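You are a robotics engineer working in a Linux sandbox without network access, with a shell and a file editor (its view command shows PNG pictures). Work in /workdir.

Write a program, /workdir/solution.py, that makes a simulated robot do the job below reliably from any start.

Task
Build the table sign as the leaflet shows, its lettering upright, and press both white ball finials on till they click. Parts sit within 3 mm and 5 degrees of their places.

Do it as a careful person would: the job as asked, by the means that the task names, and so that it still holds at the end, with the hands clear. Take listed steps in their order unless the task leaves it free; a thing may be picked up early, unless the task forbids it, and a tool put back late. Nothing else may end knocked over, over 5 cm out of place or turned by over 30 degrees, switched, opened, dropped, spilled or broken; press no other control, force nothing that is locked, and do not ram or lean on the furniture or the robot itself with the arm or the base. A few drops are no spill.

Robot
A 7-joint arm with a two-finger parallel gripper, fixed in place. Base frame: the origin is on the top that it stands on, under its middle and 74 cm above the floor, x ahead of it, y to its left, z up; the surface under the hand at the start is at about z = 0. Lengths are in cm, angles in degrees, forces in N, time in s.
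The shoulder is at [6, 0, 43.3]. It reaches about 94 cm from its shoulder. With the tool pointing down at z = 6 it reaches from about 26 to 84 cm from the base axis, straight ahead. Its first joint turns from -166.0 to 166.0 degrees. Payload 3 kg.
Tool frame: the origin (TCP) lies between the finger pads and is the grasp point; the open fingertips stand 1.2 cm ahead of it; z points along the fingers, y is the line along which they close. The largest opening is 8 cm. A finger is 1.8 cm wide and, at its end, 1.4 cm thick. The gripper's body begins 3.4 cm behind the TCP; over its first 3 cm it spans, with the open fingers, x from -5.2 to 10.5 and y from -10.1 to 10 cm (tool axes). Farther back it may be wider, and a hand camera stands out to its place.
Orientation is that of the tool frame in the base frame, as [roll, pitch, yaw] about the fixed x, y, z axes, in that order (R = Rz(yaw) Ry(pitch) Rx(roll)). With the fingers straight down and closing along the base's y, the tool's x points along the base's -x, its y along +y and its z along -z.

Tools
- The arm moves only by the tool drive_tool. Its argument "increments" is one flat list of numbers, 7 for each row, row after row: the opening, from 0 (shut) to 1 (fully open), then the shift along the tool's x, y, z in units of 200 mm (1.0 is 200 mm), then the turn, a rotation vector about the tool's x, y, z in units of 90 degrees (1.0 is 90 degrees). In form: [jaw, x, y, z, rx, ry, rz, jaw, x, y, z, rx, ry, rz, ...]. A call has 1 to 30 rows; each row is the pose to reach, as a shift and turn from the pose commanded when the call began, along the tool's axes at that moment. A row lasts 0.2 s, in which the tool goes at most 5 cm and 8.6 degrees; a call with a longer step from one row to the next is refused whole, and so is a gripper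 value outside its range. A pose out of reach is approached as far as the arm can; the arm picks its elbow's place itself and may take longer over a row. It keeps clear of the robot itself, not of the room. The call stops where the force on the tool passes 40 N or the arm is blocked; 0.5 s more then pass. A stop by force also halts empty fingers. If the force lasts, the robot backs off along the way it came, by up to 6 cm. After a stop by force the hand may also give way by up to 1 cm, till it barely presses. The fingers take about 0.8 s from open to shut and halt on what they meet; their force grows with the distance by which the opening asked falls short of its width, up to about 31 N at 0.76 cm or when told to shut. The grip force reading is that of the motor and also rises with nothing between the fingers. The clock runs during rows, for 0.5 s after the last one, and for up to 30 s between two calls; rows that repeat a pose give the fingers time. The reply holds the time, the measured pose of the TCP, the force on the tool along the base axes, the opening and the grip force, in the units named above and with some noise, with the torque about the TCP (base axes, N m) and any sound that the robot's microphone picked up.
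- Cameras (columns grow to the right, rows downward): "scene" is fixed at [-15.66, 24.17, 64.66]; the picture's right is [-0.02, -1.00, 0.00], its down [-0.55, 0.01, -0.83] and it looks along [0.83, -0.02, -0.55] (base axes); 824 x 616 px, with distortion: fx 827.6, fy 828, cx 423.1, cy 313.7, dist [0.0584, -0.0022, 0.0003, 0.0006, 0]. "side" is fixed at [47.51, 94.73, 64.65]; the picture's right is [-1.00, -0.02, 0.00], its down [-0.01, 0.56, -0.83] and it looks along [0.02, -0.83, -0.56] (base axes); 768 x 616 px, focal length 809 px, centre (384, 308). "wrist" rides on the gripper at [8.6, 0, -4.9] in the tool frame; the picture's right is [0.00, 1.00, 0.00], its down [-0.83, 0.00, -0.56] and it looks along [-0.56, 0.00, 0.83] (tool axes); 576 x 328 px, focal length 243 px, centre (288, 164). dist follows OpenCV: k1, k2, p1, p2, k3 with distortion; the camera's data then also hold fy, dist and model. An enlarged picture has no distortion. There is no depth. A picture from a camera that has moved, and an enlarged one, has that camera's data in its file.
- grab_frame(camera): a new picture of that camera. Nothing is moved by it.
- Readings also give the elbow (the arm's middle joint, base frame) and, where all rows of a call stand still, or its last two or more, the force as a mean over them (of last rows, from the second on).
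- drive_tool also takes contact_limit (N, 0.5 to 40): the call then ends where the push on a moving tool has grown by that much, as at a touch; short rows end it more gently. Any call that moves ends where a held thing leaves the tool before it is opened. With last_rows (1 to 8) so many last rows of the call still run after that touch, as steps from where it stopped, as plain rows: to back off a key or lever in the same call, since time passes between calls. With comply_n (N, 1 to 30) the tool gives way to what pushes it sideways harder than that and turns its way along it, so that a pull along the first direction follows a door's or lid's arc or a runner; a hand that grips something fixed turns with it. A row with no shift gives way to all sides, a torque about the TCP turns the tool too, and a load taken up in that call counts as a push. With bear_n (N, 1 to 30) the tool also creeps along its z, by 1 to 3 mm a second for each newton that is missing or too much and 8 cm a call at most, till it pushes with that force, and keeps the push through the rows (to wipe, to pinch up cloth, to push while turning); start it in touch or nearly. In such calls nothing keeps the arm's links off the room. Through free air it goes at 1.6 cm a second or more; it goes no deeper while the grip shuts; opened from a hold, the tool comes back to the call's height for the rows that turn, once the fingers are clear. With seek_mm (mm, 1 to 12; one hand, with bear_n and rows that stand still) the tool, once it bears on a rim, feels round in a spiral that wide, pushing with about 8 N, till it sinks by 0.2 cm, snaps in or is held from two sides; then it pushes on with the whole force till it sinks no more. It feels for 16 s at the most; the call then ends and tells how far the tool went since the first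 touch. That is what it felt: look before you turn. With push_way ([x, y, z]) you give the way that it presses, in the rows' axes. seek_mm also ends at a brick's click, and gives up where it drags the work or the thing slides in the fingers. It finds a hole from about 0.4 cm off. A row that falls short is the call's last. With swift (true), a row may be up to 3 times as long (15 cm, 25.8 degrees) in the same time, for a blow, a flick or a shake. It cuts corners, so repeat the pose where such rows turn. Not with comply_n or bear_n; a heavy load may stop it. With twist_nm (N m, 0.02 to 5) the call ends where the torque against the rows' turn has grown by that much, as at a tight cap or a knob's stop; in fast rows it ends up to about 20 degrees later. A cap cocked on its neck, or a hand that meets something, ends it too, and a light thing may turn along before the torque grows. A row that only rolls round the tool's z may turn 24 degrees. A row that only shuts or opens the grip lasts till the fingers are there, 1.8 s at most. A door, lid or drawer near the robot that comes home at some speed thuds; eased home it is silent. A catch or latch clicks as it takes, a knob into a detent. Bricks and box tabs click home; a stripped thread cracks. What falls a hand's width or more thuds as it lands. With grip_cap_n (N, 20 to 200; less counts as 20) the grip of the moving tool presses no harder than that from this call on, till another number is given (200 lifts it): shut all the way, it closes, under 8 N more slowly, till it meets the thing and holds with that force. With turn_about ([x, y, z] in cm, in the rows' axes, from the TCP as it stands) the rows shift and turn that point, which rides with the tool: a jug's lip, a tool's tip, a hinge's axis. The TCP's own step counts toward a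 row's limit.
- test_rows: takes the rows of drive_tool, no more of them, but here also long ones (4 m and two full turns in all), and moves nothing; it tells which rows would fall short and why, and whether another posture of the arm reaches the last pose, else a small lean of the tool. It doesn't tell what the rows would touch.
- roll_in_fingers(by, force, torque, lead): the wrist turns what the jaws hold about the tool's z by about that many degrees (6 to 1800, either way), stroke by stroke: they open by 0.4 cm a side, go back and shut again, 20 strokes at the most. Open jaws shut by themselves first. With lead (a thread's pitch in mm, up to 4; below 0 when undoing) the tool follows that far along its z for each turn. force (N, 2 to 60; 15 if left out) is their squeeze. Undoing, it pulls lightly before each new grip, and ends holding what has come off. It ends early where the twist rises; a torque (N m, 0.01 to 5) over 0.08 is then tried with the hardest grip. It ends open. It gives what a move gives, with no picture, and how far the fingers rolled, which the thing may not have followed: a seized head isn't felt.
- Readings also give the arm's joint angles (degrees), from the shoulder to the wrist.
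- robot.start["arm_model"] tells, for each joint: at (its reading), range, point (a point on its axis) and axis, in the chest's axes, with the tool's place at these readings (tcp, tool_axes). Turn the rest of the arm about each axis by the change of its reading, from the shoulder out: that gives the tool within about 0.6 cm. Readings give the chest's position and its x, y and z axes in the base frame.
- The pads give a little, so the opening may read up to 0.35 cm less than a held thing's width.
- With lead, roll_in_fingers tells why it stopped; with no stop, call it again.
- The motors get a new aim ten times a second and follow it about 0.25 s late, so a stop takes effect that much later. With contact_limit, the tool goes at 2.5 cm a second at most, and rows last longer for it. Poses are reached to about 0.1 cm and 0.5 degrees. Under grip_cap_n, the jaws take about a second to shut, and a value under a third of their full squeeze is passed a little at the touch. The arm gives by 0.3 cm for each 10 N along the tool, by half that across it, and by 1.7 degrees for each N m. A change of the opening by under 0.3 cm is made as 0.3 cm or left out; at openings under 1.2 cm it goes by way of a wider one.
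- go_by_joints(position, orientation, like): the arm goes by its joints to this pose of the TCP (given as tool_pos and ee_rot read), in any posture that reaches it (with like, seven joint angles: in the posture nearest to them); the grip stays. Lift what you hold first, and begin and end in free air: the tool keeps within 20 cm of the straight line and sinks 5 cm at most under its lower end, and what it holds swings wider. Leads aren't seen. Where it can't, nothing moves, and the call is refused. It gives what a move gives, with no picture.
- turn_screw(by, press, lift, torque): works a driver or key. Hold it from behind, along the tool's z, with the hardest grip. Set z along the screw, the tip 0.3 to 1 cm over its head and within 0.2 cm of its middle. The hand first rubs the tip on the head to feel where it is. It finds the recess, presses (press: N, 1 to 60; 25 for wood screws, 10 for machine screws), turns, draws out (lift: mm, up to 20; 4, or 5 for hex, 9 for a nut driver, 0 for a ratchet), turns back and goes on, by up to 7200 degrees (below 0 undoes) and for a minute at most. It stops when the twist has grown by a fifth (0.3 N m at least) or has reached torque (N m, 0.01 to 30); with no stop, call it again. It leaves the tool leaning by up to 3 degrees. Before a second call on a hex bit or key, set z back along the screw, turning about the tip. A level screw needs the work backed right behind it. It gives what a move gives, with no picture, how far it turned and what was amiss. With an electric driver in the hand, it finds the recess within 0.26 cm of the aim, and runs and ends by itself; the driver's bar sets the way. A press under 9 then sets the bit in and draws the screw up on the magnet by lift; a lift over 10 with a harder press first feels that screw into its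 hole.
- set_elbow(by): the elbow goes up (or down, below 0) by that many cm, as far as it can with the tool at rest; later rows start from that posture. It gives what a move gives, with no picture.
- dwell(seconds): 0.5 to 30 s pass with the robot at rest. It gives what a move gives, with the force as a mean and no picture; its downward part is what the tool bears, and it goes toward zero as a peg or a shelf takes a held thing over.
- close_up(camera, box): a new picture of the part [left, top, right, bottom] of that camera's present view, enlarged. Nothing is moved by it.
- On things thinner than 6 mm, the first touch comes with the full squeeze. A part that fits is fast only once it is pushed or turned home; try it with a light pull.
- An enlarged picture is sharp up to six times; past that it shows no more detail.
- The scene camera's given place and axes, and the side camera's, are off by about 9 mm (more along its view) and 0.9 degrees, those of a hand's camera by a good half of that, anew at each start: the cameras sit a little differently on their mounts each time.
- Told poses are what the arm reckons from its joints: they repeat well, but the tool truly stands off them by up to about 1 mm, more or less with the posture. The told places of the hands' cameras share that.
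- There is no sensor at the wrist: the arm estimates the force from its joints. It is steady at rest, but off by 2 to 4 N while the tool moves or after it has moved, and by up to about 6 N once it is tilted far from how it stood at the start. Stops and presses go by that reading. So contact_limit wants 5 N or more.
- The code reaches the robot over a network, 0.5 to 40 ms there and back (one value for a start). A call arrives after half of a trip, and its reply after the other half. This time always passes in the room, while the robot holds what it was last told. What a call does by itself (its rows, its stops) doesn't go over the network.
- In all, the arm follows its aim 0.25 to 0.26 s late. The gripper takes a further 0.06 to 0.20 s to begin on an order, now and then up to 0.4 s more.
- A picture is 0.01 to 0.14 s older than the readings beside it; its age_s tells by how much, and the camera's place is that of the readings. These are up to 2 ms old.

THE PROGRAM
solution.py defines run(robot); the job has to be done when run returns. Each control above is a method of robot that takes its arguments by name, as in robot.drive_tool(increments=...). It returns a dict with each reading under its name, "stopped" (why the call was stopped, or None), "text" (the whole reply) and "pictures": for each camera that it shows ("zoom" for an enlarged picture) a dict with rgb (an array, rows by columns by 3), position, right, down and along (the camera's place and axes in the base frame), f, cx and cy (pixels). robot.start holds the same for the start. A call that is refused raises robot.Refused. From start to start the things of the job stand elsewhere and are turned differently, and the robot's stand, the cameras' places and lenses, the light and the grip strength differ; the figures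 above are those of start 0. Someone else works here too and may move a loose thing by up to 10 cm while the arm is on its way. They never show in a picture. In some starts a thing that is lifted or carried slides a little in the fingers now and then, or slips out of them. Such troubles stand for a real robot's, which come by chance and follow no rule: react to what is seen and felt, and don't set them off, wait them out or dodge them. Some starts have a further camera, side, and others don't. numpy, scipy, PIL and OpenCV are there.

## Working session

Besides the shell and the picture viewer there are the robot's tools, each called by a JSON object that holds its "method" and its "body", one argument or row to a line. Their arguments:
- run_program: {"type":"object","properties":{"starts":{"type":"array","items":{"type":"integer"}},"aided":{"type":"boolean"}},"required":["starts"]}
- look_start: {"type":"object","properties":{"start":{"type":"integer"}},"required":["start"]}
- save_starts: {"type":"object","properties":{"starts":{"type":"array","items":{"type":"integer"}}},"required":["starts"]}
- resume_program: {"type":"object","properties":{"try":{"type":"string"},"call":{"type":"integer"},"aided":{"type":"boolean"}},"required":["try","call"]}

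Start 0 reads:
t: 0.0
tool_pos: [53.35, -6.07, 34.32]
ee_rot: [-180.0, 0.0, -180.0]
contact_force: [0.0, 0.0, 0.0]
torque: [0.0, 0.0, 0.0]
gripper_width: 7.99
gripper_force: 0.0
joint angles: [26.8, -6.1, -34.1, 138.6, -4.7, 46.5, -3.9]
elbow: [11.1, -2.6, 75.5]
chest position: [0.01, 0.01, 43.29]
chest axes: [[1.0, 0.0, 0.0], [0.0, 1.0, 0.0], [0.0, 0.0, 1.0]]
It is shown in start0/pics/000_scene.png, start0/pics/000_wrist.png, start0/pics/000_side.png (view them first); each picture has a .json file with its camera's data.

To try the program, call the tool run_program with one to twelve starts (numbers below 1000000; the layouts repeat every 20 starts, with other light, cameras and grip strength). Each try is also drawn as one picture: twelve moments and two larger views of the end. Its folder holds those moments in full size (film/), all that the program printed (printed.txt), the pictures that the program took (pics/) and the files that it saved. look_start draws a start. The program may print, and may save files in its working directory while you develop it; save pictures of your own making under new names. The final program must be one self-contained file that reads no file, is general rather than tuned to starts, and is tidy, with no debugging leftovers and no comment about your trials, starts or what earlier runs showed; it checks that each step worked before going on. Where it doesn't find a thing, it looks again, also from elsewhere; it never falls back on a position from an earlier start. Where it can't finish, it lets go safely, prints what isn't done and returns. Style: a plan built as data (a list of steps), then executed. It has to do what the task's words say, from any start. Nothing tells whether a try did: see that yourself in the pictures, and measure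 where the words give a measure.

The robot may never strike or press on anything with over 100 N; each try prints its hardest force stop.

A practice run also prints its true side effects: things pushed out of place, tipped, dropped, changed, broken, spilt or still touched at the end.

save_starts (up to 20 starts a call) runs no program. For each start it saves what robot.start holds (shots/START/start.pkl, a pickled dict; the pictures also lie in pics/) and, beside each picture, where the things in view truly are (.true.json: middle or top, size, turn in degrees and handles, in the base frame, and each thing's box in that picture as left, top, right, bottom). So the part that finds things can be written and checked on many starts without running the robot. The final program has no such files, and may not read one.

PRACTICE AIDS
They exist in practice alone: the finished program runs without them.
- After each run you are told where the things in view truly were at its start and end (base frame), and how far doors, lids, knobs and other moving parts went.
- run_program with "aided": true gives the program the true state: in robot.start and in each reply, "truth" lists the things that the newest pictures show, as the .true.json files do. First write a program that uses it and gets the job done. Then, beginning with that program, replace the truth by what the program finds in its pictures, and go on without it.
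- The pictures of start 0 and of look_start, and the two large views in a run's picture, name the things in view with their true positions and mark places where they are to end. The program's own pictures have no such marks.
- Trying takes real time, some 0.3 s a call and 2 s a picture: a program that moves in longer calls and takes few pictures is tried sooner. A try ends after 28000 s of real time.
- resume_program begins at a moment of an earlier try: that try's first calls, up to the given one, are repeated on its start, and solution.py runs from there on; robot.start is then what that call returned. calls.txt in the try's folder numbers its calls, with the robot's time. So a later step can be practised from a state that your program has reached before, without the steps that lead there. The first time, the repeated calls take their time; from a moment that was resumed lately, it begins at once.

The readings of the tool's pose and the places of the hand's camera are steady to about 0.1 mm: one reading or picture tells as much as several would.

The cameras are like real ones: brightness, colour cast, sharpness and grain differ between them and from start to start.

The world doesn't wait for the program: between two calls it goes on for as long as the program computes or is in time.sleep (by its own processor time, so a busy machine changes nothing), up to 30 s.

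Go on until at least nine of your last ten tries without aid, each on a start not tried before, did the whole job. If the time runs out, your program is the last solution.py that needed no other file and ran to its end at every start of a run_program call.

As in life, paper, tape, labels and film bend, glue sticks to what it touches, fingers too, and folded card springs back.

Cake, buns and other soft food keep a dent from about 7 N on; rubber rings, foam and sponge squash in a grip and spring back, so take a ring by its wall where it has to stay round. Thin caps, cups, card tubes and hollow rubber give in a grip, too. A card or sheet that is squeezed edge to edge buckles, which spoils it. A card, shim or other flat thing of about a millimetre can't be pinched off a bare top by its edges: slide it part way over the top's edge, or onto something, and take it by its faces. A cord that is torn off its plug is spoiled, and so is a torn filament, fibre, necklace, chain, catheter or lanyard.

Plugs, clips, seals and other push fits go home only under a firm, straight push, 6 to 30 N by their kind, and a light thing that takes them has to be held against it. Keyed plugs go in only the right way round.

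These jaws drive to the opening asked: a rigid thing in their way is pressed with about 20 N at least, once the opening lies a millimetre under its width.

```bash
cd /workdir; ls -laR . | head -50; for f in start0/pics/*.json; do echo $f; cat $f; echo; done; nproc; free -g; python3 -c "import cv2, numpy, scipy, sys; print(cv2.__version__, numpy.__version__, scipy.__version__, sys.version)"
```

```text
.:
total 16
drwxr-xr-x  4 agent agent 4096 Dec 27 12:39 .
drwxr-xr-x 22 root  root  4096 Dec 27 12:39 ..
drwxr-xr-x  2 agent agent 4096 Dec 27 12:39 pics
drwxr-xr-x  3 agent agent 4096 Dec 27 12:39 start0

./pics:
total 8
drwxr-xr-x 2 agent agent 4096 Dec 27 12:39 .
drwxr-xr-x 4 agent agent 4096 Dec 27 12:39 ..

./start0:
total 12
drwxr-xr-x 3 agent agent 4096 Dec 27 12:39 .
drwxr-xr-x 4 agent agent 4096 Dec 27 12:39 ..
drwxr-xr-x 2 agent agent 4096 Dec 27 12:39 pics

./start0/pics:
total 1572
drwxr-xr-x 2 agent agent   4096 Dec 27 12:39 .
drwxr-xr-x 3 agent agent   4096 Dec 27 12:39 ..
-rw-r--r-- 1 agent agent    274 Jan  1  1970 000_scene.json
-rw-r--r-- 1 agent agent 578405 Jan  1  1970 000_scene.png
-rw-r--r-- 1 agent agent    193 Jan  1  1970 000_side.json
-rw-r--r-- 1 agent agent 735034 Jan  1  1970 000_side.png
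-rw-r--r-- 1 agent agent    193 Jan  1  1970 000_wrist.json
-rw-r--r-- 1 agent agent 266571 Jan  1  1970 000_wrist.png
start0/pics/000_scene.json
{"position": [-15.66, 24.17, 64.66], "right": [-0.021, -0.9998, 0.0], "down": [-0.5543, 0.0116, -0.8322], "along": [0.8321, -0.0175, -0.5544], "f": 827.6, "cx": 423.1, "cy": 313.7, "fy": 828.0, "dist": [0.0584, -0.0022, 0.0003, 0.0006, 0], "model": "radial", "age_s": 0.078}
start0/pics/000_side.json
{"position": [47.51, 94.73, 64.65], "right": [-0.9998, -0.02, 0.0], "down": [-0.0113, 0.5635, -0.826], "along": [0.0165, -0.8259, -0.5636], "f": 808.9, "cx": 384.0, "cy": 308.0, "age_s": 0.055}
start0/pics/000_wrist.json
{"position": [44.73, -6.07, 39.27], "right": [0.0001, 1.0, -0.0005], "down": [0.8268, 0.0002, 0.5624], "along": [0.5624, -0.0004, -0.8268], "f": 243.4, "cx": 288.0, "cy": 164.0, "age_s": 0.043}
2
               total        used        free      shared  buff/cache   available
Mem:               3           0           3           0           0           3
Swap:              0           0           0
4.12.0 2.3.5 1.16.1 3.13.15 (main, Aug  5 2026, 12:25:43) [GCC 15.3.0]
```

View /workdir/start0/pics/000_scene.png

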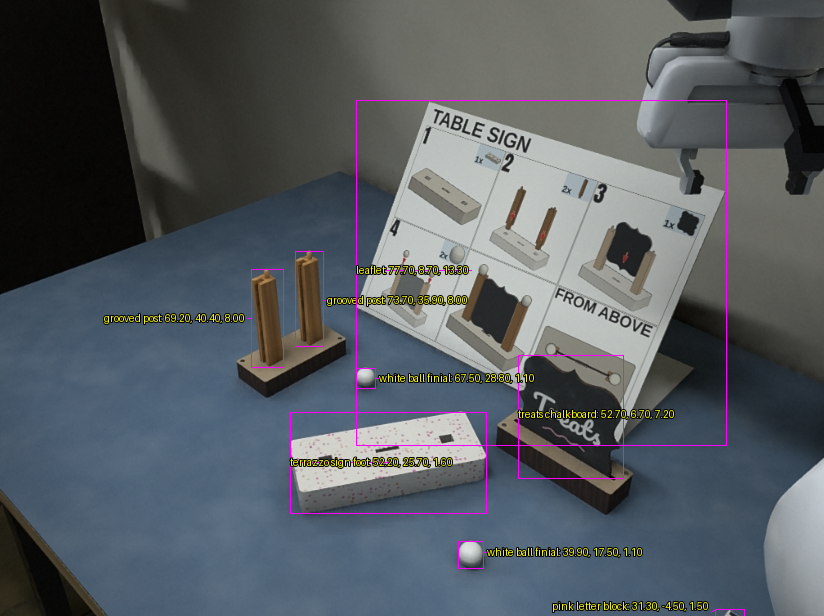

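View /workdir/start0/pics/000_wrist.png

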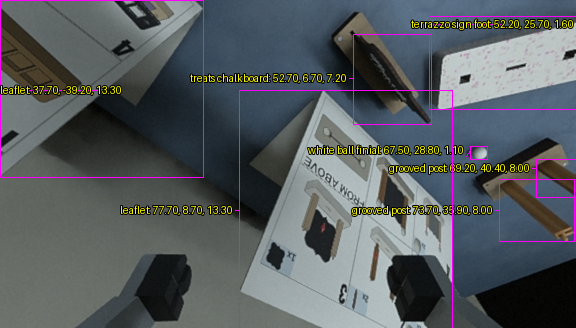

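View /workdir/start0/pics/000_side.png

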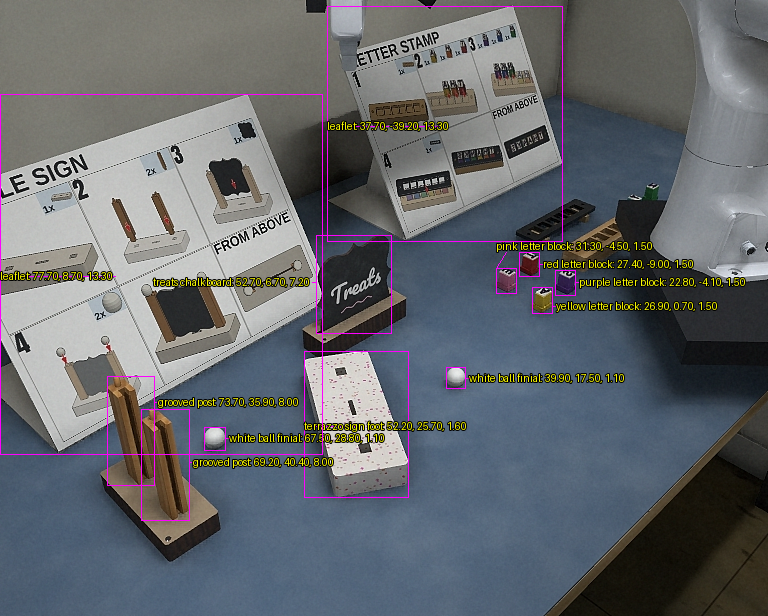

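{"method": "save_starts", "body": {
  "starts": [0,1,2,3,4,5,6,7,8,9,10,11,12,13,14,15,16,17,18,19]
}}

```text
shots/0: start.pkl, pics/000_scene.true.json, pics/000_wrist.true.json, pics/000_side.true.json
shots/1: start.pkl, pics/000_scene.true.json, pics/000_wrist.true.json, pics/000_side.true.json
shots/2: start.pkl, pics/000_scene.true.json, pics/000_wrist.true.json, pics/000_side.true.json
shots/3: start.pkl, pics/000_scene.true.json, pics/000_wrist.true.json, pics/000_side.true.json
shots/4: start.pkl, pics/000_scene.true.json, pics/000_wrist.true.json, pics/000_side.true.json
shots/5: start.pkl, pics/000_scene.true.json, pics/000_wrist.true.json, pics/000_side.true.json
shots/6: start.pkl, pics/000_scene.true.json, pics/000_wrist.true.json, pics/000_side.true.json
shots/7: start.pkl, pics/000_scene.true.json, pics/000_wrist.true.json, pics/000_side.true.json
shots/8: start.pkl, pics/000_scene.true.json, pics/000_wrist.true.json, pics/000_side.true.json
shots/9: start.pkl, pics/000_scene.true.json, pics/000_wrist.true.json, pics/000_side.true.json
shots/10: start.pkl, pics/000_scene.true.json, pics/000_wrist.true.json, pics/000_side.true.json
shots/11: start.pkl, pics/000_scene.true.json, pics/000_wrist.true.json, pics/000_side.true.json
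shots/12: start.pkl, pics/000_scene.true.json, pics/000_wrist.true.json, pics/000_side.true.json
shots/13: start.pkl, pics/000_scene.true.json, pics/000_wrist.true.json, pics/000_side.true.json
shots/14: start.pkl, pics/000_scene.true.json, pics/000_wrist.true.json, pics/000_side.true.json
shots/15: start.pkl, pics/000_scene.true.json, pics/000_wrist.true.json, pics/000_side.true.json
shots/16: start.pkl, pics/000_scene.true.json, pics/000_wrist.true.json, pics/000_side.true.json
shots/17: start.pkl, pics/000_scene.true.json, pics/000_wrist.true.json, pics/000_side.true.json
shots/18: start.pkl, pics/000_scene.true.json, pics/000_wrist.true.json, pics/000_side.true.json
shots/19: start.pkl, pics/000_scene.true.json, pics/000_wrist.true.json, pics/000_side.true.json
```

```bash
cd /workdir; ls shots/0/pics; cat shots/0/pics/000_scene.true.json; echo; cat shots/0/pics/000_side.true.json; echo; python3 -c "
import pickle
s=pickle.load(open('shots/0/start.pkl','rb'))
for k,v in s.items():
    if k=='pictures':
        for c,p in v.items(): print(c,{a:(b if a!='rgb' else b.shape) for a,b in p.items()})
    else: print(k,repr(v))
"
```

```text
000_scene.json
000_scene.png
000_scene.true.json
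000_side.json
000_side.png
000_side.true.json
000_wrist.json
000_wrist.png
000_wrist.true.json
{"time_s": 0.0, "things": [{"name": "terrazzo sign foot", "centre": [52.2, 25.7, 1.6], "size": [20.0, 8.0, 3.2], "yaw": 105.0, "tilt": 0, "foot_top_z": [0.0, 3.2], "box": [290, 412, 486, 513]}, {"name": "grooved post", "centre": [69.2, 40.4, 8.0], "size": [2.2, 1.8, 14.6], "yaw": -45.0, "tilt": 0, "foot_top_z": [0.7, 15.3], "box": [251, 269, 283, 367]}, {"name": "grooved post", "centre": [73.7, 35.9, 8.0], "size": [2.2, 1.8, 14.6], "yaw": -45.0, "tilt": 0, "foot_top_z": [0.7, 15.3], "box": [295, 251, 323, 346]}, {"name": "treats chalkboard", "centre": [52.7, 6.7, 7.2], "size": [13.0, 0.4, 13.0], "yaw": -135.0, "tilt": 0, "foot_top_z": [0.7, 13.7], "box": [518, 355, 623, 478]}, {"name": "white ball finial", "centre": [39.9, 17.5, 1.1], "size": [2.3, 2.3, 2.2], "yaw": 147.0, "tilt": 0, "foot_top_z": [0.0, 2.2], "box": [458, 541, 483, 568]}, {"name": "white ball finial", "centre": [67.5, 28.8, 1.1], "size": [2.3, 2.3, 2.2], "yaw": 121.0, "tilt": 0, "foot_top_z": [0.0, 2.2], "box": [356, 368, 375, 388]}, {"name": "leaflet", "centre": [77.7, 8.7, 13.3], "size": [42.0, 19.3, 26.5], "yaw": -132.0, "tilt": 0, "foot_top_z": [0.0, 26.5], "box": [356, 100, 726, 445]}, {"name": "pink letter block", "centre": [31.3, -4.5, 1.5], "size": [1.8, 2.2, 3.0], "yaw": -135.0, "tilt": 0, "foot_top_z": [0.0, 3.0], "box": [715, 609, 744, 633]}, {"name": "red letter block", "centre": [27.4, -9.0, 1.5], "size": [1.8, 2.2, 3.0], "yaw": 45.0, "tilt": 0, "foot_top_z": [0.0, 3.0]}, {"name": "yellow letter block", "centre": [26.9, 0.7, 1.5], "size": [1.8, 2.2, 3.0], "yaw": -45.0, "tilt": 0, "foot_top_z": [0.0, 3.0]}, {"name": "leaflet", "centre": [37.7, -39.2, 13.3], "size": [42.0, 19.3, 26.5], "yaw": -135.0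, "tilt": 0, "foot_top_z": [0.0, 26.5]}, {"name": "purple letter block", "centre": [22.8, -4.1, 1.5], "size": [1.8, 2.2, 3.0], "yaw": -135.0, "tilt": 0, "foot_top_z": [0.0, 3.0]}]}
{"time_s": 0.0, "things": [{"name": "terrazzo sign foot", "centre": [52.2, 25.7, 1.6], "size": [20.0, 8.0, 3.2], "yaw": 105.0, "tilt": 0, "foot_top_z": [0.0, 3.2], "box": [304, 351, 408, 497]}, {"name": "grooved post", "centre": [69.2, 40.4, 8.0], "size": [2.2, 1.8, 14.6], "yaw": -45.0, "tilt": 0, "foot_top_z": [0.7, 15.3], "box": [141, 409, 189, 520]}, {"name": "grooved post", "centre": [73.7, 35.9, 8.0], "size": [2.2, 1.8, 14.6], "yaw": -45.0, "tilt": 0, "foot_top_z": [0.7, 15.3], "box": [107, 376, 154, 485]}, {"name": "treats chalkboard", "centre": [52.7, 6.7, 7.2], "size": [13.0, 0.4, 13.0], "yaw": -135.0, "tilt": 0, "foot_top_z": [0.7, 13.7], "box": [316, 235, 391, 333]}, {"name": "white ball finial", "centre": [39.9, 17.5, 1.1], "size": [2.3, 2.3, 2.2], "yaw": 147.0, "tilt": 0, "foot_top_z": [0.0, 2.2], "box": [446, 367, 465, 388]}, {"name": "white ball finial", "centre": [67.5, 28.8, 1.1], "size": [2.3, 2.3, 2.2], "yaw": 121.0, "tilt": 0, "foot_top_z": [0.0, 2.2], "box": [204, 427, 225, 450]}, {"name": "leaflet", "centre": [77.7, 8.7, 13.3], "size": [42.0, 19.3, 26.5], "yaw": -132.0, "tilt": 0, "foot_top_z": [0.0, 26.5], "box": [0, 94, 322, 454]}, {"name": "pink letter block", "centre": [31.3, -4.5, 1.5], "size": [1.8, 2.2, 3.0], "yaw": -135.0, "tilt": 0, "foot_top_z": [0.0, 3.0], "box": [496, 268, 516, 293]}, {"name": "red letter block", "centre": [27.4, -9.0, 1.5], "size": [1.8, 2.2, 3.0], "yaw": 45.0, "tilt": 0, "foot_top_z": [0.0, 3.0], "box": [519, 252, 539, 276]}, {"name": "yellow letter block", "centre": [26.9, 0.7, 1.5], "size": [1.8, 2.2, 3.0], "yaw": -45.0, "tilt": 0, "foot_top_z":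 [0.0, 3.0], "box": [532, 287, 552, 313]}, {"name": "leaflet", "centre": [37.7, -39.2, 13.3], "size": [42.0, 19.3, 26.5], "yaw": -135.0, "tilt": 0, "foot_top_z": [0.0, 26.5], "box": [327, 6, 562, 241]}, {"name": "purple letter block", "centre": [22.8, -4.1, 1.5], "size": [1.8, 2.2, 3.0], "yaw": -135.0, "tilt": 0, "foot_top_z": [0.0, 3.0], "box": [555, 270, 575, 295]}]}
stopped None
text 't: 0.0\ntool_pos: [53.35, -6.07, 34.32]\nee_rot: [-180.0, 0.0, -180.0]\ncontact_force: [0.0, 0.0, 0.0]\ntorque: [0.0, 0.0, 0.0]\ngripper_width: 7.99\ngripper_force: 0.0\njoint angles: [26.8, -6.1, -34.1, 138.6, -4.7, 46.5, -3.9]\nelbow: [11.1, -2.6, 75.5]\nchest position: [0.01, 0.01, 43.29]\nchest axes: [[1.0, 0.0, 0.0], [0.0, 1.0, 0.0], [0.0, 0.0, 1.0]]'
t 0.0
tool_pos [53.35, -6.07, 34.32]
ee_rot [-180.0, 0.0, -180.0]
contact_force [0.0, 0.0, 0.0]
torque [0.0, 0.0, 0.0]
gripper_width 7.99
gripper_force 0.0
joint angles [26.8, -6.1, -34.1, 138.6, -4.7, 46.5, -3.9]
elbow [11.1, -2.6, 75.5]
chest position [0.01, 0.01, 43.29]
chest axes [[1.0, 0.0, 0.0], [0.0, 1.0, 0.0], [0.0, 0.0, 1.0]]
scene {'position': array([-15.66,  24.17,  64.66]), 'right': array([-0.021 , -0.9998,  0.    ]), 'down': array([-0.5543,  0.0116, -0.8322]), 'along': array([ 0.8321, -0.0175, -0.5544]), 'f': 827.6, 'cx': 423.1, 'cy': 313.7, 'fy': 828.0, 'dist': array([ 0.0584, -0.0022,  0.0003,  0.0006,  0.    ]), 'model': 'radial', 'age_s': 0.078, 'rgb': (616, 824, 3)}
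wrist {'position': array([44.73, -6.07, 39.27]), 'right': array([ 1.e-04,  1.e+00, -5.e-04]), 'down': array([8.268e-01, 2.000e-04, 5.624e-01]), 'along': array([ 5.624e-01, -4.000e-04, -8.268e-01]), 'f': 243.4, 'cx': 288.0, 'cy': 164.0, 'age_s': 0.043, 'rgb': (328, 576, 3)}
side {'position': array([47.51, 94.73, 64.65]), 'right': array([-0.9998, -0.02  ,  0.    ]), 'down': array([-0.0113,  0.5635, -0.826 ]), 'along': array([ 0.0165, -0.8259, -0.5636]), 'f': 808.9, 'cx': 384.0, 'cy': 308.0, 'age_s': 0.055, 'rgb': (616, 768, 3)}
arm_model {'at': [26.84, -6.11, -34.07, 138.6, -4.66, 46.53, -3.87], 'range': [[-164.0, 164.0], [-99.0, 99.0], [-164.0, 164.0], [6.0, 174.0], [-164.0, 164.0], [-33.0, 179.0], [-209.0, 119.0]], 'point': [[6.0, 0.0, 0.0], [6.0, 0.0, 0.0], [3.0, -1.52, 31.42], [11.15, -2.57, 32.15], [44.56, -5.49, 11.72], [44.56, -5.49, 11.72], [53.35, -6.08, 1.02]], 'axis': [[0.0, 0.0, 1.0], [-0.4515, 0.8923, 0.0], [-0.095, -0.048, 0.9943], [0.123, 0.9906, 0.0596], [0.7245, -0.0486, -0.6876], [0.0675, 0.9977, 0.0006], [0.0006, 0.0006, -1.0]], 'slides': [False, False, False, False, False, False, False], 'tcp': [53.36, -6.08, -8.98], 'tool_axes': [[-1.0, 0.0001, -0.0006], [0.0001, 1.0, 0.0006], [0.0006, 0.0006, -1.0]]}
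```

```bash
cd /workdir; mkdir -p tmp; python3 -c "
import json,glob,pickle
for s in range(20):
    st=pickle.load(open(f'shots/{s}/start.pkl','rb'))
    print('---',s, st['tool_pos'], st['ee_rot'], {c:(p['position'].round(0).tolist(),p['rgb'].shape[:2],p['f']) for c,p in st['pictures'].items()})
    seen={}
    for f in glob.glob(f'shots/{s}/pics/*.true.json'):
        for t in json.load(open(f))['things']:
            k=(t['name'],tuple(t['centre']))
            seen.setdefault(k,[t,[]])
            if 'box' in t: seen[k][1].append(f.split('_')[-1].split('.')[0])
    for k,(t,c) in sorted(seen.items()):
        print('   ',t['name'],t['centre'],t['size'],t['yaw'],t['tilt'],c)
"

```

```text
--- 0 [53.35, -6.07, 34.32] [-180.0, 0.0, -180.0] {'scene': ([-16.0, 24.0, 65.0], (616, 824), 827.6), 'wrist': ([45.0, -6.0, 39.0], (328, 576), 243.4), 'side': ([48.0, 95.0, 65.0], (616, 768), 808.9)}
    grooved post [69.2, 40.4, 8.0] [2.2, 1.8, 14.6] -45.0 0 ['wrist', 'side', 'scene']
    grooved post [73.7, 35.9, 8.0] [2.2, 1.8, 14.6] -45.0 0 ['wrist', 'side', 'scene']
    leaflet [37.7, -39.2, 13.3] [42.0, 19.3, 26.5] -135.0 0 ['wrist', 'side']
    leaflet [77.7, 8.7, 13.3] [42.0, 19.3, 26.5] -132.0 0 ['wrist', 'side', 'scene']
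    pink letter block [31.3, -4.5, 1.5] [1.8, 2.2, 3.0] -135.0 0 ['side', 'scene']
    purple letter block [22.8, -4.1, 1.5] [1.8, 2.2, 3.0] -135.0 0 ['side']
    red letter block [27.4, -9.0, 1.5] [1.8, 2.2, 3.0] 45.0 0 ['side']
    terrazzo sign foot [52.2, 25.7, 1.6] [20.0, 8.0, 3.2] 105.0 0 ['wrist', 'side', 'scene']
    treats chalkboard [52.7, 6.7, 7.2] [13.0, 0.4, 13.0] -135.0 0 ['wrist', 'side', 'scene']
    white ball finial [39.9, 17.5, 1.1] [2.3, 2.3, 2.2] 147.0 0 ['side', 'scene']
    white ball finial [67.5, 28.8, 1.1] [2.3, 2.3, 2.2] 121.0 0 ['wrist', 'side', 'scene']
    yellow letter block [26.9, 0.7, 1.5] [1.8, 2.2, 3.0] -45.0 0 ['side']
--- 1 [48.48, 1.27, 29.1] [-180.0, 0.0, -180.0] {'scene': ([68.0, 84.0, 67.0], (616, 824), 827.6), 'wrist': ([40.0, 1.0, 34.0], (328, 576), 243.4), 'side': ([79.0, 118.0, 138.0], (616, 768), 846.2)}
    grooved post [62.1, 40.4, 8.0] [2.2, 1.8, 14.6] -45.0 0 ['wrist', 'side', 'scene']
    grooved post [66.6, 35.9, 8.0] [2.2, 1.8, 14.6] -45.0 0 ['wrist', 'side', 'scene']
    leaflet [74.9, 8.2, 13.3] [42.0, 19.3, 26.5] -139.0 0 ['wrist', 'side', 'scene']
    pink letter block [24.3, -4.5, 1.5] [1.8, 2.2, 3.0] -135.0 0 ['side', 'scene']
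    purple letter block [15.7, -4.1, 1.5] [1.8, 2.2, 3.0] -135.0 0 ['side', 'scene']
    red letter block [20.3, -9.0, 1.5] [1.8, 2.2, 3.0] 45.0 0 ['side', 'scene']
    terrazzo sign foot [54.4, 24.3, 1.6] [20.0, 8.0, 3.2] 127.0 0 ['wrist', 'side', 'scene']
    treats chalkboard [45.6, 6.7, 7.2] [13.0, 0.4, 13.0] -135.0 0 ['wrist', 'side', 'scene']
    white ball finial [33.4, 29.9, 1.1] [2.3, 2.3, 2.2] -69.0 0 ['side', 'scene']
    white ball finial [45.1, 19.5, 1.1] [2.3, 2.3, 2.2] -17.0 0 ['wrist', 'side', 'scene']
    yellow letter block [19.8, 0.7, 1.5] [1.8, 2.2, 3.0] -45.0 0 ['side', 'scene']
--- 2 [47.6, -9.57, 28.61] [180.0, 0.1, 180.0] {'scene': ([73.0, 32.0, 75.0], (616, 824), 827.6), 'wrist': ([39.0, -10.0, 34.0], (328, 576), 243.4), 'side': ([106.0, 77.0, 126.0], (616, 768), 846.2)}
    grooved post [57.5, -26.7, 8.0] [2.2, 1.8, 14.6] -90.0 0 ['wrist', 'side', 'scene']
    grooved post [57.5, -20.3, 8.0] [2.2, 1.8, 14.6] -90.0 0 ['wrist', 'side', 'scene']
    terrazzo sign foot [42.1, -17.1, 1.6] [20.0, 8.0, 3.2] -22.0 0 ['wrist', 'side', 'scene']
    treats chalkboard [22.0, -32.5, 7.2] [13.0, 0.4, 13.0] -180.0 0 ['side', 'scene']
    white ball finial [10.9, -29.5, 1.1] [2.3, 2.3, 2.2] 143.0 0 ['side', 'scene']
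    white ball finial [26.5, -10.5, 1.1] [2.3, 2.3, 2.2] 149.0 0 ['side', 'scene']
--- 3 [5.87, 51.15, 33.05] [180.0, 0.0, 180.0] {'scene': ([4.0, 125.0, 62.0], (616, 824), 827.6), 'wrist': ([-3.0, 51.0, 38.0], (328, 576), 243.4), 'side': ([-22.0, 114.0, 115.0], (616, 768), 846.2)}
    grooved post [15.3, 67.5, 8.0] [2.2, 1.8, 14.6] 0.0 0 ['wrist', 'side', 'scene']
    grooved post [21.7, 67.5, 8.0] [2.2, 1.8, 14.6] 0.0 0 ['wrist', 'side', 'scene']
    terrazzo sign foot [30.7, 64.5, 1.6] [20.0, 8.0, 3.2] 93.0 0 ['wrist', 'side', 'scene']
    treats chalkboard [27.5, 32.0, 7.2] [13.0, 0.4, 13.0] -90.0 0 ['wrist', 'side', 'scene']
    white ball finial [14.3, 40.9, 1.1] [2.3, 2.3, 2.2] -5.0 0 ['wrist', 'side', 'scene']
    white ball finial [22.1, 47.6, 1.1] [2.3, 2.3, 2.2] -110.0 0 ['wrist', 'side', 'scene']
--- 4 [12.64, 43.18, 27.06] [180.0, 0.0, -180.0] {'scene': ([104.0, 87.0, 66.0], (616, 824), 765.5), 'wrist': ([4.0, 43.0, 32.0], (328, 576), 243.4), 'side': ([149.0, 132.0, 106.0], (616, 768), 846.2)}
    grooved post [69.2, 40.4, 8.0] [2.2, 1.8, 14.6] -45.0 0 ['wrist', 'side', 'scene']
    grooved post [73.7, 35.9, 8.0] [2.2, 1.8, 14.6] -45.0 0 ['wrist', 'side', 'scene']
    terrazzo sign foot [41.5, 29.4, 1.6] [20.0, 8.0, 3.2] 120.0 0 ['wrist', 'side', 'scene']
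    treats chalkboard [52.7, 6.7, 7.2] [13.0, 0.4, 13.0] -135.0 0 ['wrist', 'side', 'scene']
    white ball finial [44.6, 7.3, 1.1] [2.3, 2.3, 2.2] -81.0 0 ['wrist', 'side', 'scene']
    white ball finial [68.1, 33.2, 1.1] [2.3, 2.3, 2.2] -8.0 0 ['wrist', 'side', 'scene']
--- 5 [-7.2, 40.43, 30.39] [-180.0, 0.0, 179.9] {'scene': ([-56.0, 113.0, 92.0], (616, 824), 827.6), 'wrist': ([-16.0, 40.0, 35.0], (328, 576), 243.4), 'side': ([30.0, 105.0, 85.0], (616, 768), 659.5)}
    grooved post [20.3, 77.5, 8.0] [2.2, 1.8, 14.6] 0.0 0 ['wrist', 'side', 'scene']
    grooved post [26.7, 77.5, 8.0] [2.2, 1.8, 14.6] 0.0 0 ['wrist', 'side', 'scene']
    terrazzo sign foot [15.5, 56.9, 1.6] [20.0, 8.0, 3.2] -144.0 0 ['wrist', 'side', 'scene']
    treats chalkboard [32.5, 42.0, 7.2] [13.0, 0.4, 13.0] -90.0 0 ['wrist', 'side', 'scene']
    white ball finial [19.1, 69.6, 1.1] [2.3, 2.3, 2.2] 70.0 0 ['wrist', 'side', 'scene']
    white ball finial [24.7, 30.8, 1.1] [2.3, 2.3, 2.2] -38.0 0 ['wrist', 'side', 'scene']
    yellow letter block [18.5, 19.5, 1.5] [1.8, 2.2, 3.0] 0.0 0 ['wrist', 'side', 'scene']
--- 6 [33.16, 25.73, 35.38] [179.9, 0.1, 179.9] {'scene': ([-47.0, 123.0, 81.0], (616, 824), 827.6), 'wrist': ([25.0, 26.0, 40.0], (328, 576), 243.4), 'side': ([-22.0, 174.0, 102.0], (616, 768), 846.2)}
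    grooved post [20.3, 57.5, 8.0] [2.2, 1.8, 14.6] 0.0 0 ['side', 'scene']
    grooved post [26.7, 57.5, 8.0] [2.2, 1.8, 14.6] 0.0 0 ['wrist', 'side', 'scene']
    pink letter block [25.3, -1.0, 1.5] [1.8, 2.2, 3.0] -90.0 0 ['wrist', 'side', 'scene']
    terrazzo sign foot [22.5, 41.1, 1.6] [20.0, 8.0, 3.2] 11.0 0 ['wrist', 'side', 'scene']
    treats chalkboard [32.5, 22.0, 7.2] [13.0, 0.4, 13.0] -90.0 0 ['wrist', 'side', 'scene']
    white ball finial [16.8, 29.8, 1.1] [2.3, 2.3, 2.2] 44.0 0 ['side', 'scene']
    white ball finial [28.7, 31.2, 1.1] [2.3, 2.3, 2.2] -136.0 0 ['wrist', 'side', 'scene']
--- 7 [32.07, -36.38, 30.92] [-180.0, 0.0, 180.0] {'scene': ([90.0, -79.0, 62.0], (616, 824), 746.0), 'wrist': ([23.0, -36.0, 36.0], (328, 576), 243.4), 'side': ([148.0, -106.0, 100.0], (616, 768), 846.2)}
    grooved post [32.4, -70.2, 8.0] [2.2, 1.8, 14.6] -135.0 0 ['wrist', 'side', 'scene']
    grooved post [36.9, -65.6, 8.0] [2.2, 1.8, 14.6] -135.0 0 ['wrist', 'side', 'scene']
    terrazzo sign foot [23.8, -61.1, 1.6] [20.0, 8.0, 3.2] 30.0 0 ['wrist', 'side', 'scene']
    treats chalkboard [3.2, -49.2, 7.2] [13.0, 0.4, 13.0] 135.0 0 ['side', 'scene']
    white ball finial [6.0, -28.6, 1.1] [2.3, 2.3, 2.2] 75.0 0 ['side', 'scene']
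    white ball finial [32.5, -45.0, 1.1] [2.3, 2.3, 2.2] 171.0 0 ['wrist', 'side', 'scene']
--- 8 [46.83, 26.26, 28.71] [-180.0, 0.0, -179.9] {'scene': ([-21.0, 36.0, 74.0], (616, 824), 827.6), 'wrist': ([38.0, 26.0, 34.0], (328, 576), 243.4), 'side': ([24.0, -37.0, 74.0], (616, 768), 640.4)}
    grooved post [51.5, 29.8, 8.0] [2.2, 1.8, 14.6] -45.0 0 ['wrist', 'side', 'scene']
    grooved post [56.0, 25.3, 8.0] [2.2, 1.8, 14.6] -45.0 0 ['wrist', 'side', 'scene']
    leaflet [65.9, 10.0, 13.3] [42.0, 19.3, 26.5] -149.0 0 ['wrist', 'side', 'scene']
    terrazzo sign foot [35.6, 17.5, 1.6] [20.0, 8.0, 3.2] 82.0 0 ['wrist', 'side', 'scene']
    treats chalkboard [35.0, -3.9, 7.2] [13.0, 0.4, 13.0] -135.0 0 ['wrist', 'side', 'scene']
    white ball finial [27.2, -1.5, 1.1] [2.3, 2.3, 2.2] -21.0 0 ['side', 'scene']
    white ball finial [34.1, -11.5, 1.1] [2.3, 2.3, 2.2] -89.0 0 ['side', 'scene']
--- 9 [43.32, 31.77, 29.05] [180.0, 0.0, -180.0] {'scene': ([64.0, 69.0, 72.0], (616, 824), 827.6), 'wrist': ([35.0, 32.0, 34.0], (328, 576), 243.4), 'side': ([94.0, 16.0, 72.0], (616, 768), 727.2)}
    grooved post [58.5, 29.8, 8.0] [2.2, 1.8, 14.6] -45.0 0 ['wrist', 'side', 'scene']
    grooved post [63.1, 25.3, 8.0] [2.2, 1.8, 14.6] -45.0 0 ['wrist', 'side', 'scene']
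    leaflet [61.6, -4.6, 13.3] [42.0, 19.3, 26.5] -132.0 0 ['wrist', 'side', 'scene']
    terrazzo sign foot [40.5, 15.8, 1.6] [20.0, 8.0, 3.2] -101.0 0 ['wrist', 'side', 'scene']
    treats chalkboard [42.1, -3.9, 7.2] [13.0, 0.4, 13.0] -135.0 0 ['wrist', 'side', 'scene']
    white ball finial [28.8, 7.5, 1.1] [2.3, 2.3, 2.2] 18.0 0 ['side', 'scene']
    white ball finial [47.9, 5.2, 1.1] [2.3, 2.3, 2.2] -49.0 0 ['wrist', 'side', 'scene']
--- 10 [39.11, 39.22, 33.15] [180.0, 0.0, 179.9] {'scene': ([-15.0, 95.0, 78.0], (616, 824), 746.5), 'wrist': ([31.0, 39.0, 38.0], (328, 576), 243.4), 'side': ([-23.0, 1.0, 75.0], (616, 768), 846.2)}
    grooved post [15.3, 62.5, 8.0] [2.2, 1.8, 14.6] 0.0 0 ['side', 'scene']
    grooved post [21.7, 62.5, 8.0] [2.2, 1.8, 14.6] 0.0 0 ['side', 'scene']
    leaflet [44.2, 58.9, 13.3] [42.0, 19.3, 26.5] -90.0 0 ['wrist', 'side', 'scene']
    terrazzo sign foot [10.1, 40.0, 1.6] [20.0, 8.0, 3.2] 2.0 0 ['side', 'scene']
    treats chalkboard [27.5, 27.0, 7.2] [13.0, 0.4, 13.0] -90.0 0 ['side', 'scene']
    white ball finial [12.3, 58.2, 1.1] [2.3, 2.3, 2.2] 10.0 0 ['side', 'scene']
    white ball finial [39.4, 32.0, 1.1] [2.3, 2.3, 2.2] 172.0 0 ['wrist', 'side', 'scene']
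--- 11 [37.58, 33.25, 29.07] [179.9, 0.0, -180.0] {'scene': ([-27.0, 97.0, 88.0], (616, 824), 666.5), 'wrist': ([29.0, 33.0, 34.0], (328, 576), 243.4), 'side': ([-31.0, 168.0, 131.0], (616, 768), 846.2)}
    grooved post [15.3, 72.5, 8.0] [2.2, 1.8, 14.6] 0.0 0 ['side', 'scene']
    grooved post [21.7, 72.5, 8.0] [2.2, 1.8, 14.6] 0.0 0 ['side', 'scene']
    leaflet [48.8, 70.0, 13.3] [42.0, 19.3, 26.5] -89.0 0 ['wrist', 'side', 'scene']
    pink letter block [20.3, 14.0, 1.5] [1.8, 2.2, 3.0] -90.0 0 ['side', 'scene']
    red letter block [20.7, 8.0, 1.5] [1.8, 2.2, 3.0] 90.0 0 ['side', 'scene']
    terrazzo sign foot [2.3, 70.7, 1.6] [20.0, 8.0, 3.2] 115.0 0 ['side', 'scene']
    treats chalkboard [27.5, 37.0, 7.2] [13.0, 0.4, 13.0] -90.0 0 ['side', 'scene']
    white ball finial [6.1, 44.2, 1.1] [2.3, 2.3, 2.2] -39.0 0 ['side', 'scene']
    white ball finial [36.6, 38.2, 1.1] [2.3, 2.3, 2.2] -58.0 0 ['wrist', 'side', 'scene']
    yellow letter block [13.5, 14.5, 1.5] [1.8, 2.2, 3.0] 0.0 0 ['side']
--- 12 [3.86, 47.92, 34.9] [180.0, 0.0, 179.9] {'scene': ([-13.0, 100.0, 83.0], (616, 824), 796.7), 'wrist': ([-5.0, 48.0, 40.0], (328, 576), 243.4), 'side': ([-35.0, 143.0, 141.0], (616, 768), 846.2)}
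    grooved post [15.3, 72.5, 8.0] [2.2, 1.8, 14.6] 0.0 0 ['wrist', 'side', 'scene']
    grooved post [21.7, 72.5, 8.0] [2.2, 1.8, 14.6] 0.0 0 ['wrist', 'side', 'scene']
    terrazzo sign foot [8.1, 58.8, 1.6] [20.0, 8.0, 3.2] 175.0 0 ['wrist', 'side', 'scene']
    treats chalkboard [27.5, 37.0, 7.2] [13.0, 0.4, 13.0] -90.0 0 ['wrist', 'side', 'scene']
    white ball finial [28.4, 64.8, 1.1] [2.3, 2.3, 2.2] -31.0 0 ['wrist', 'side', 'scene']
    white ball finial [38.3, 27.7, 1.1] [2.3, 2.3, 2.2] -143.0 0 ['side', 'scene']
--- 13 [22.19, 37.07, 31.08] [180.0, 0.0, -179.9] {'scene': ([-11.0, 111.0, 68.0], (616, 824), 827.6), 'wrist': ([14.0, 37.0, 36.0], (328, 576), 243.4), 'side': ([-55.0, 118.0, 139.0], (616, 768), 846.2)}
    grooved post [15.3, 72.5, 8.0] [2.2, 1.8, 14.6] 0.0 0 ['side', 'scene']
    grooved post [21.7, 72.5, 8.0] [2.2, 1.8, 14.6] 0.0 0 ['wrist', 'side', 'scene']
    pink letter block [20.3, 14.0, 1.5] [1.8, 2.2, 3.0] -90.0 0 ['wrist', 'side', 'scene']
    red letter block [20.7, 8.0, 1.5] [1.8, 2.2, 3.0] 90.0 0 ['wrist', 'side', 'scene']
    terrazzo sign foot [20.3, 46.2, 1.6] [20.0, 8.0, 3.2] 81.0 0 ['wrist', 'side', 'scene']
    treats chalkboard [27.5, 37.0, 7.2] [13.0, 0.4, 13.0] -90.0 0 ['wrist', 'side', 'scene']
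    white ball finial [6.2, 55.1, 1.1] [2.3, 2.3, 2.2] -136.0 0 ['side', 'scene']
    white ball finial [21.3, 67.1, 1.1] [2.3, 2.3, 2.2] 154.0 0 ['wrist', 'side', 'scene']
    yellow letter block [13.5, 14.5, 1.5] [1.8, 2.2, 3.0] 0.0 0 ['scene']
--- 14 [-24.34, 50.39, 35.69] [180.0, 0.0, 179.9] {'scene': ([-42.0, 114.0, 62.0], (616, 824), 699.6), 'wrist': ([-33.0, 50.0, 41.0], (328, 576), 243.4), 'side': ([-41.0, 190.0, 100.0], (616, 768), 846.2)}
    grooved post [15.3, 77.5, 8.0] [2.2, 1.8, 14.6] 0.0 0 ['wrist', 'side', 'scene']
    grooved post [21.7, 77.5, 8.0] [2.2, 1.8, 14.6] 0.0 0 ['wrist', 'side', 'scene']
    terrazzo sign foot [13.2, 44.3, 1.6] [20.0, 8.0, 3.2] -160.0 0 ['wrist', 'side', 'scene']
    treats chalkboard [27.5, 42.0, 7.2] [13.0, 0.4, 13.0] -90.0 0 ['wrist', 'side', 'scene']
    white ball finial [1.4, 54.8, 1.1] [2.3, 2.3, 2.2] 15.0 0 ['wrist', 'side', 'scene']
    white ball finial [10.3, 80.2, 1.1] [2.3, 2.3, 2.2] -124.0 0 ['wrist', 'side', 'scene']
--- 15 [-18.69, 41.1, 29.03] [180.0, 0.0, 180.0] {'scene': ([-5.0, 93.0, 84.0], (616, 824), 827.6), 'wrist': ([-27.0, 41.0, 34.0], (328, 576), 243.4), 'side': ([-20.0, 138.0, 143.0], (616, 768), 846.2)}
    grooved post [15.3, 62.5, 8.0] [2.2, 1.8, 14.6] 0.0 0 ['side', 'scene']
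    grooved post [21.7, 62.5, 8.0] [2.2, 1.8, 14.6] 0.0 0 ['wrist', 'side', 'scene']
    terrazzo sign foot [14.0, 46.7, 1.6] [20.0, 8.0, 3.2] 175.0 0 ['wrist', 'side', 'scene']
    treats chalkboard [27.5, 27.0, 7.2] [13.0, 0.4, 13.0] -90.0 0 ['wrist', 'side', 'scene']
    white ball finial [-0.6, 45.0, 1.1] [2.3, 2.3, 2.2] -21.0 0 ['wrist', 'side', 'scene']
    white ball finial [29.1, 47.8, 1.1] [2.3, 2.3, 2.2] 19.0 0 ['wrist', 'side', 'scene']
--- 16 [22.01, 40.8, 35.66] [180.0, 0.0, 179.7] {'scene': ([-27.0, 116.0, 68.0], (616, 824), 787.4), 'wrist': ([13.0, 41.0, 41.0], (328, 576), 243.4), 'side': ([-62.0, 174.0, 101.0], (616, 768), 846.2)}
    grooved post [15.3, 72.5, 8.0] [2.2, 1.8, 14.6] 0.0 0 ['wrist', 'side', 'scene']
    grooved post [21.7, 72.5, 8.0] [2.2, 1.8, 14.6] 0.0 0 ['wrist', 'side', 'scene']
    pink letter block [20.3, 14.0, 1.5] [1.8, 2.2, 3.0] -90.0 0 ['wrist', 'side', 'scene']
    terrazzo sign foot [25.0, 56.6, 1.6] [20.0, 8.0, 3.2] -158.0 0 ['wrist', 'side', 'scene']
    treats chalkboard [27.5, 37.0, 7.2] [13.0, 0.4, 13.0] -90.0 0 ['wrist', 'side', 'scene']
    white ball finial [4.5, 61.0, 1.1] [2.3, 2.3, 2.2] 61.0 0 ['side', 'scene']
    white ball finial [10.1, 46.5, 1.1] [2.3, 2.3, 2.2] -44.0 0 ['side', 'scene']
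    yellow letter block [13.5, 14.5, 1.5] [1.8, 2.2, 3.0] 0.0 0 ['side', 'scene']
--- 17 [23.39, 46.46, 32.94] [-179.9, 0.0, 179.9] {'scene': ([-28.0, 147.0, 88.0], (616, 824), 827.6), 'wrist': ([15.0, 47.0, 38.0], (328, 576), 243.4), 'side': ([-67.0, 137.0, 136.0], (616, 768), 846.2)}
    grooved post [15.3, 72.5, 8.0] [2.2, 1.8, 14.6] 0.0 0 ['wrist', 'side', 'scene']
    grooved post [21.7, 72.5, 8.0] [2.2, 1.8, 14.6] 0.0 0 ['wrist', 'side', 'scene']
    leaflet [37.5, 69.3, 13.3] [42.0, 19.3, 26.5] -89.0 0 ['wrist', 'side', 'scene']
    terrazzo sign foot [3.2, 58.8, 1.6] [20.0, 8.0, 3.2] 86.0 0 ['side', 'scene']
    treats chalkboard [27.5, 37.0, 7.2] [13.0, 0.4, 13.0] -90.0 0 ['wrist', 'side', 'scene']
    white ball finial [13.5, 56.0, 1.1] [2.3, 2.3, 2.2] 158.0 0 ['wrist', 'side', 'scene']
    white ball finial [19.7, 40.2, 1.1] [2.3, 2.3, 2.2] 32.0 0 ['wrist', 'side', 'scene']
--- 18 [8.89, 53.94, 34.91] [-180.0, 0.0, -180.0] {'scene': ([18.0, 101.0, 84.0], (616, 824), 680.6), 'wrist': ([0.0, 54.0, 40.0], (328, 576), 243.4), 'side': ([-25.0, 74.0, 127.0], (616, 768), 846.2)}
    grooved post [15.3, 67.5, 8.0] [2.2, 1.8, 14.6] 0.0 0 ['wrist', 'side', 'scene']
    grooved post [21.7, 67.5, 8.0] [2.2, 1.8, 14.6] 0.0 0 ['wrist', 'side', 'scene']
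    leaflet [39.5, 69.9, 13.3] [42.0, 19.3, 26.5] -82.0 0 ['wrist', 'side', 'scene']
    terrazzo sign foot [14.0, 51.0, 1.6] [20.0, 8.0, 3.2] 19.0 0 ['wrist', 'side', 'scene']
    treats chalkboard [27.5, 32.0, 7.2] [13.0, 0.4, 13.0] -90.0 0 ['wrist', 'scene']
    white ball finial [16.7, 37.9, 1.1] [2.3, 2.3, 2.2] -175.0 0 ['wrist', 'side', 'scene']
    white ball finial [21.1, 38.6, 1.1] [2.3, 2.3, 2.2] 81.0 0 ['wrist', 'side', 'scene']
--- 19 [1.57, 46.65, 33.49] [-179.9, 0.0, 179.9] {'scene': ([-18.0, 99.0, 73.0], (616, 824), 778.9), 'wrist': ([-7.0, 47.0, 38.0], (328, 576), 243.4), 'side': ([-56.0, 164.0, 96.0], (616, 768), 846.2)}
    grooved post [15.3, 67.5, 8.0] [2.2, 1.8, 14.6] 0.0 0 ['wrist', 'side', 'scene']
    grooved post [21.7, 67.5, 8.0] [2.2, 1.8, 14.6] 0.0 0 ['wrist', 'side', 'scene']
    terrazzo sign foot [9.6, 42.2, 1.6] [20.0, 8.0, 3.2] -58.0 0 ['wrist', 'side', 'scene']
    treats chalkboard [27.5, 32.0, 7.2] [13.0, 0.4, 13.0] -90.0 0 ['wrist', 'side', 'scene']
    white ball finial [24.0, 36.3, 1.1] [2.3, 2.3, 2.2] -76.0 0 ['wrist', 'side', 'scene']
    white ball finial [32.4, 57.4, 1.1] [2.3, 2.3, 2.2] -10.0 0 ['wrist', 'side', 'scene']
```

```bash
cd /workdir; python3 -c "
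import cv2,numpy as np
for k in range(0,20,4):
    rows=[]
    ims=[]
    for s in range(k,k+4):
        im=cv2.imread(f'shots/{s}/pics/000_scene.png')
        im=cv2.resize(im,(824,616))
        cv2.putText(im,str(s),(10,30),0,1,(0,255,255),2)
        ims.append(im)
    cv2.imwrite(f'tmp/scene_{k}.png',np.vstack([np.hstack(ims[:2]),np.hstack(ims[2:])]))
"

```

```text
(no output)
```

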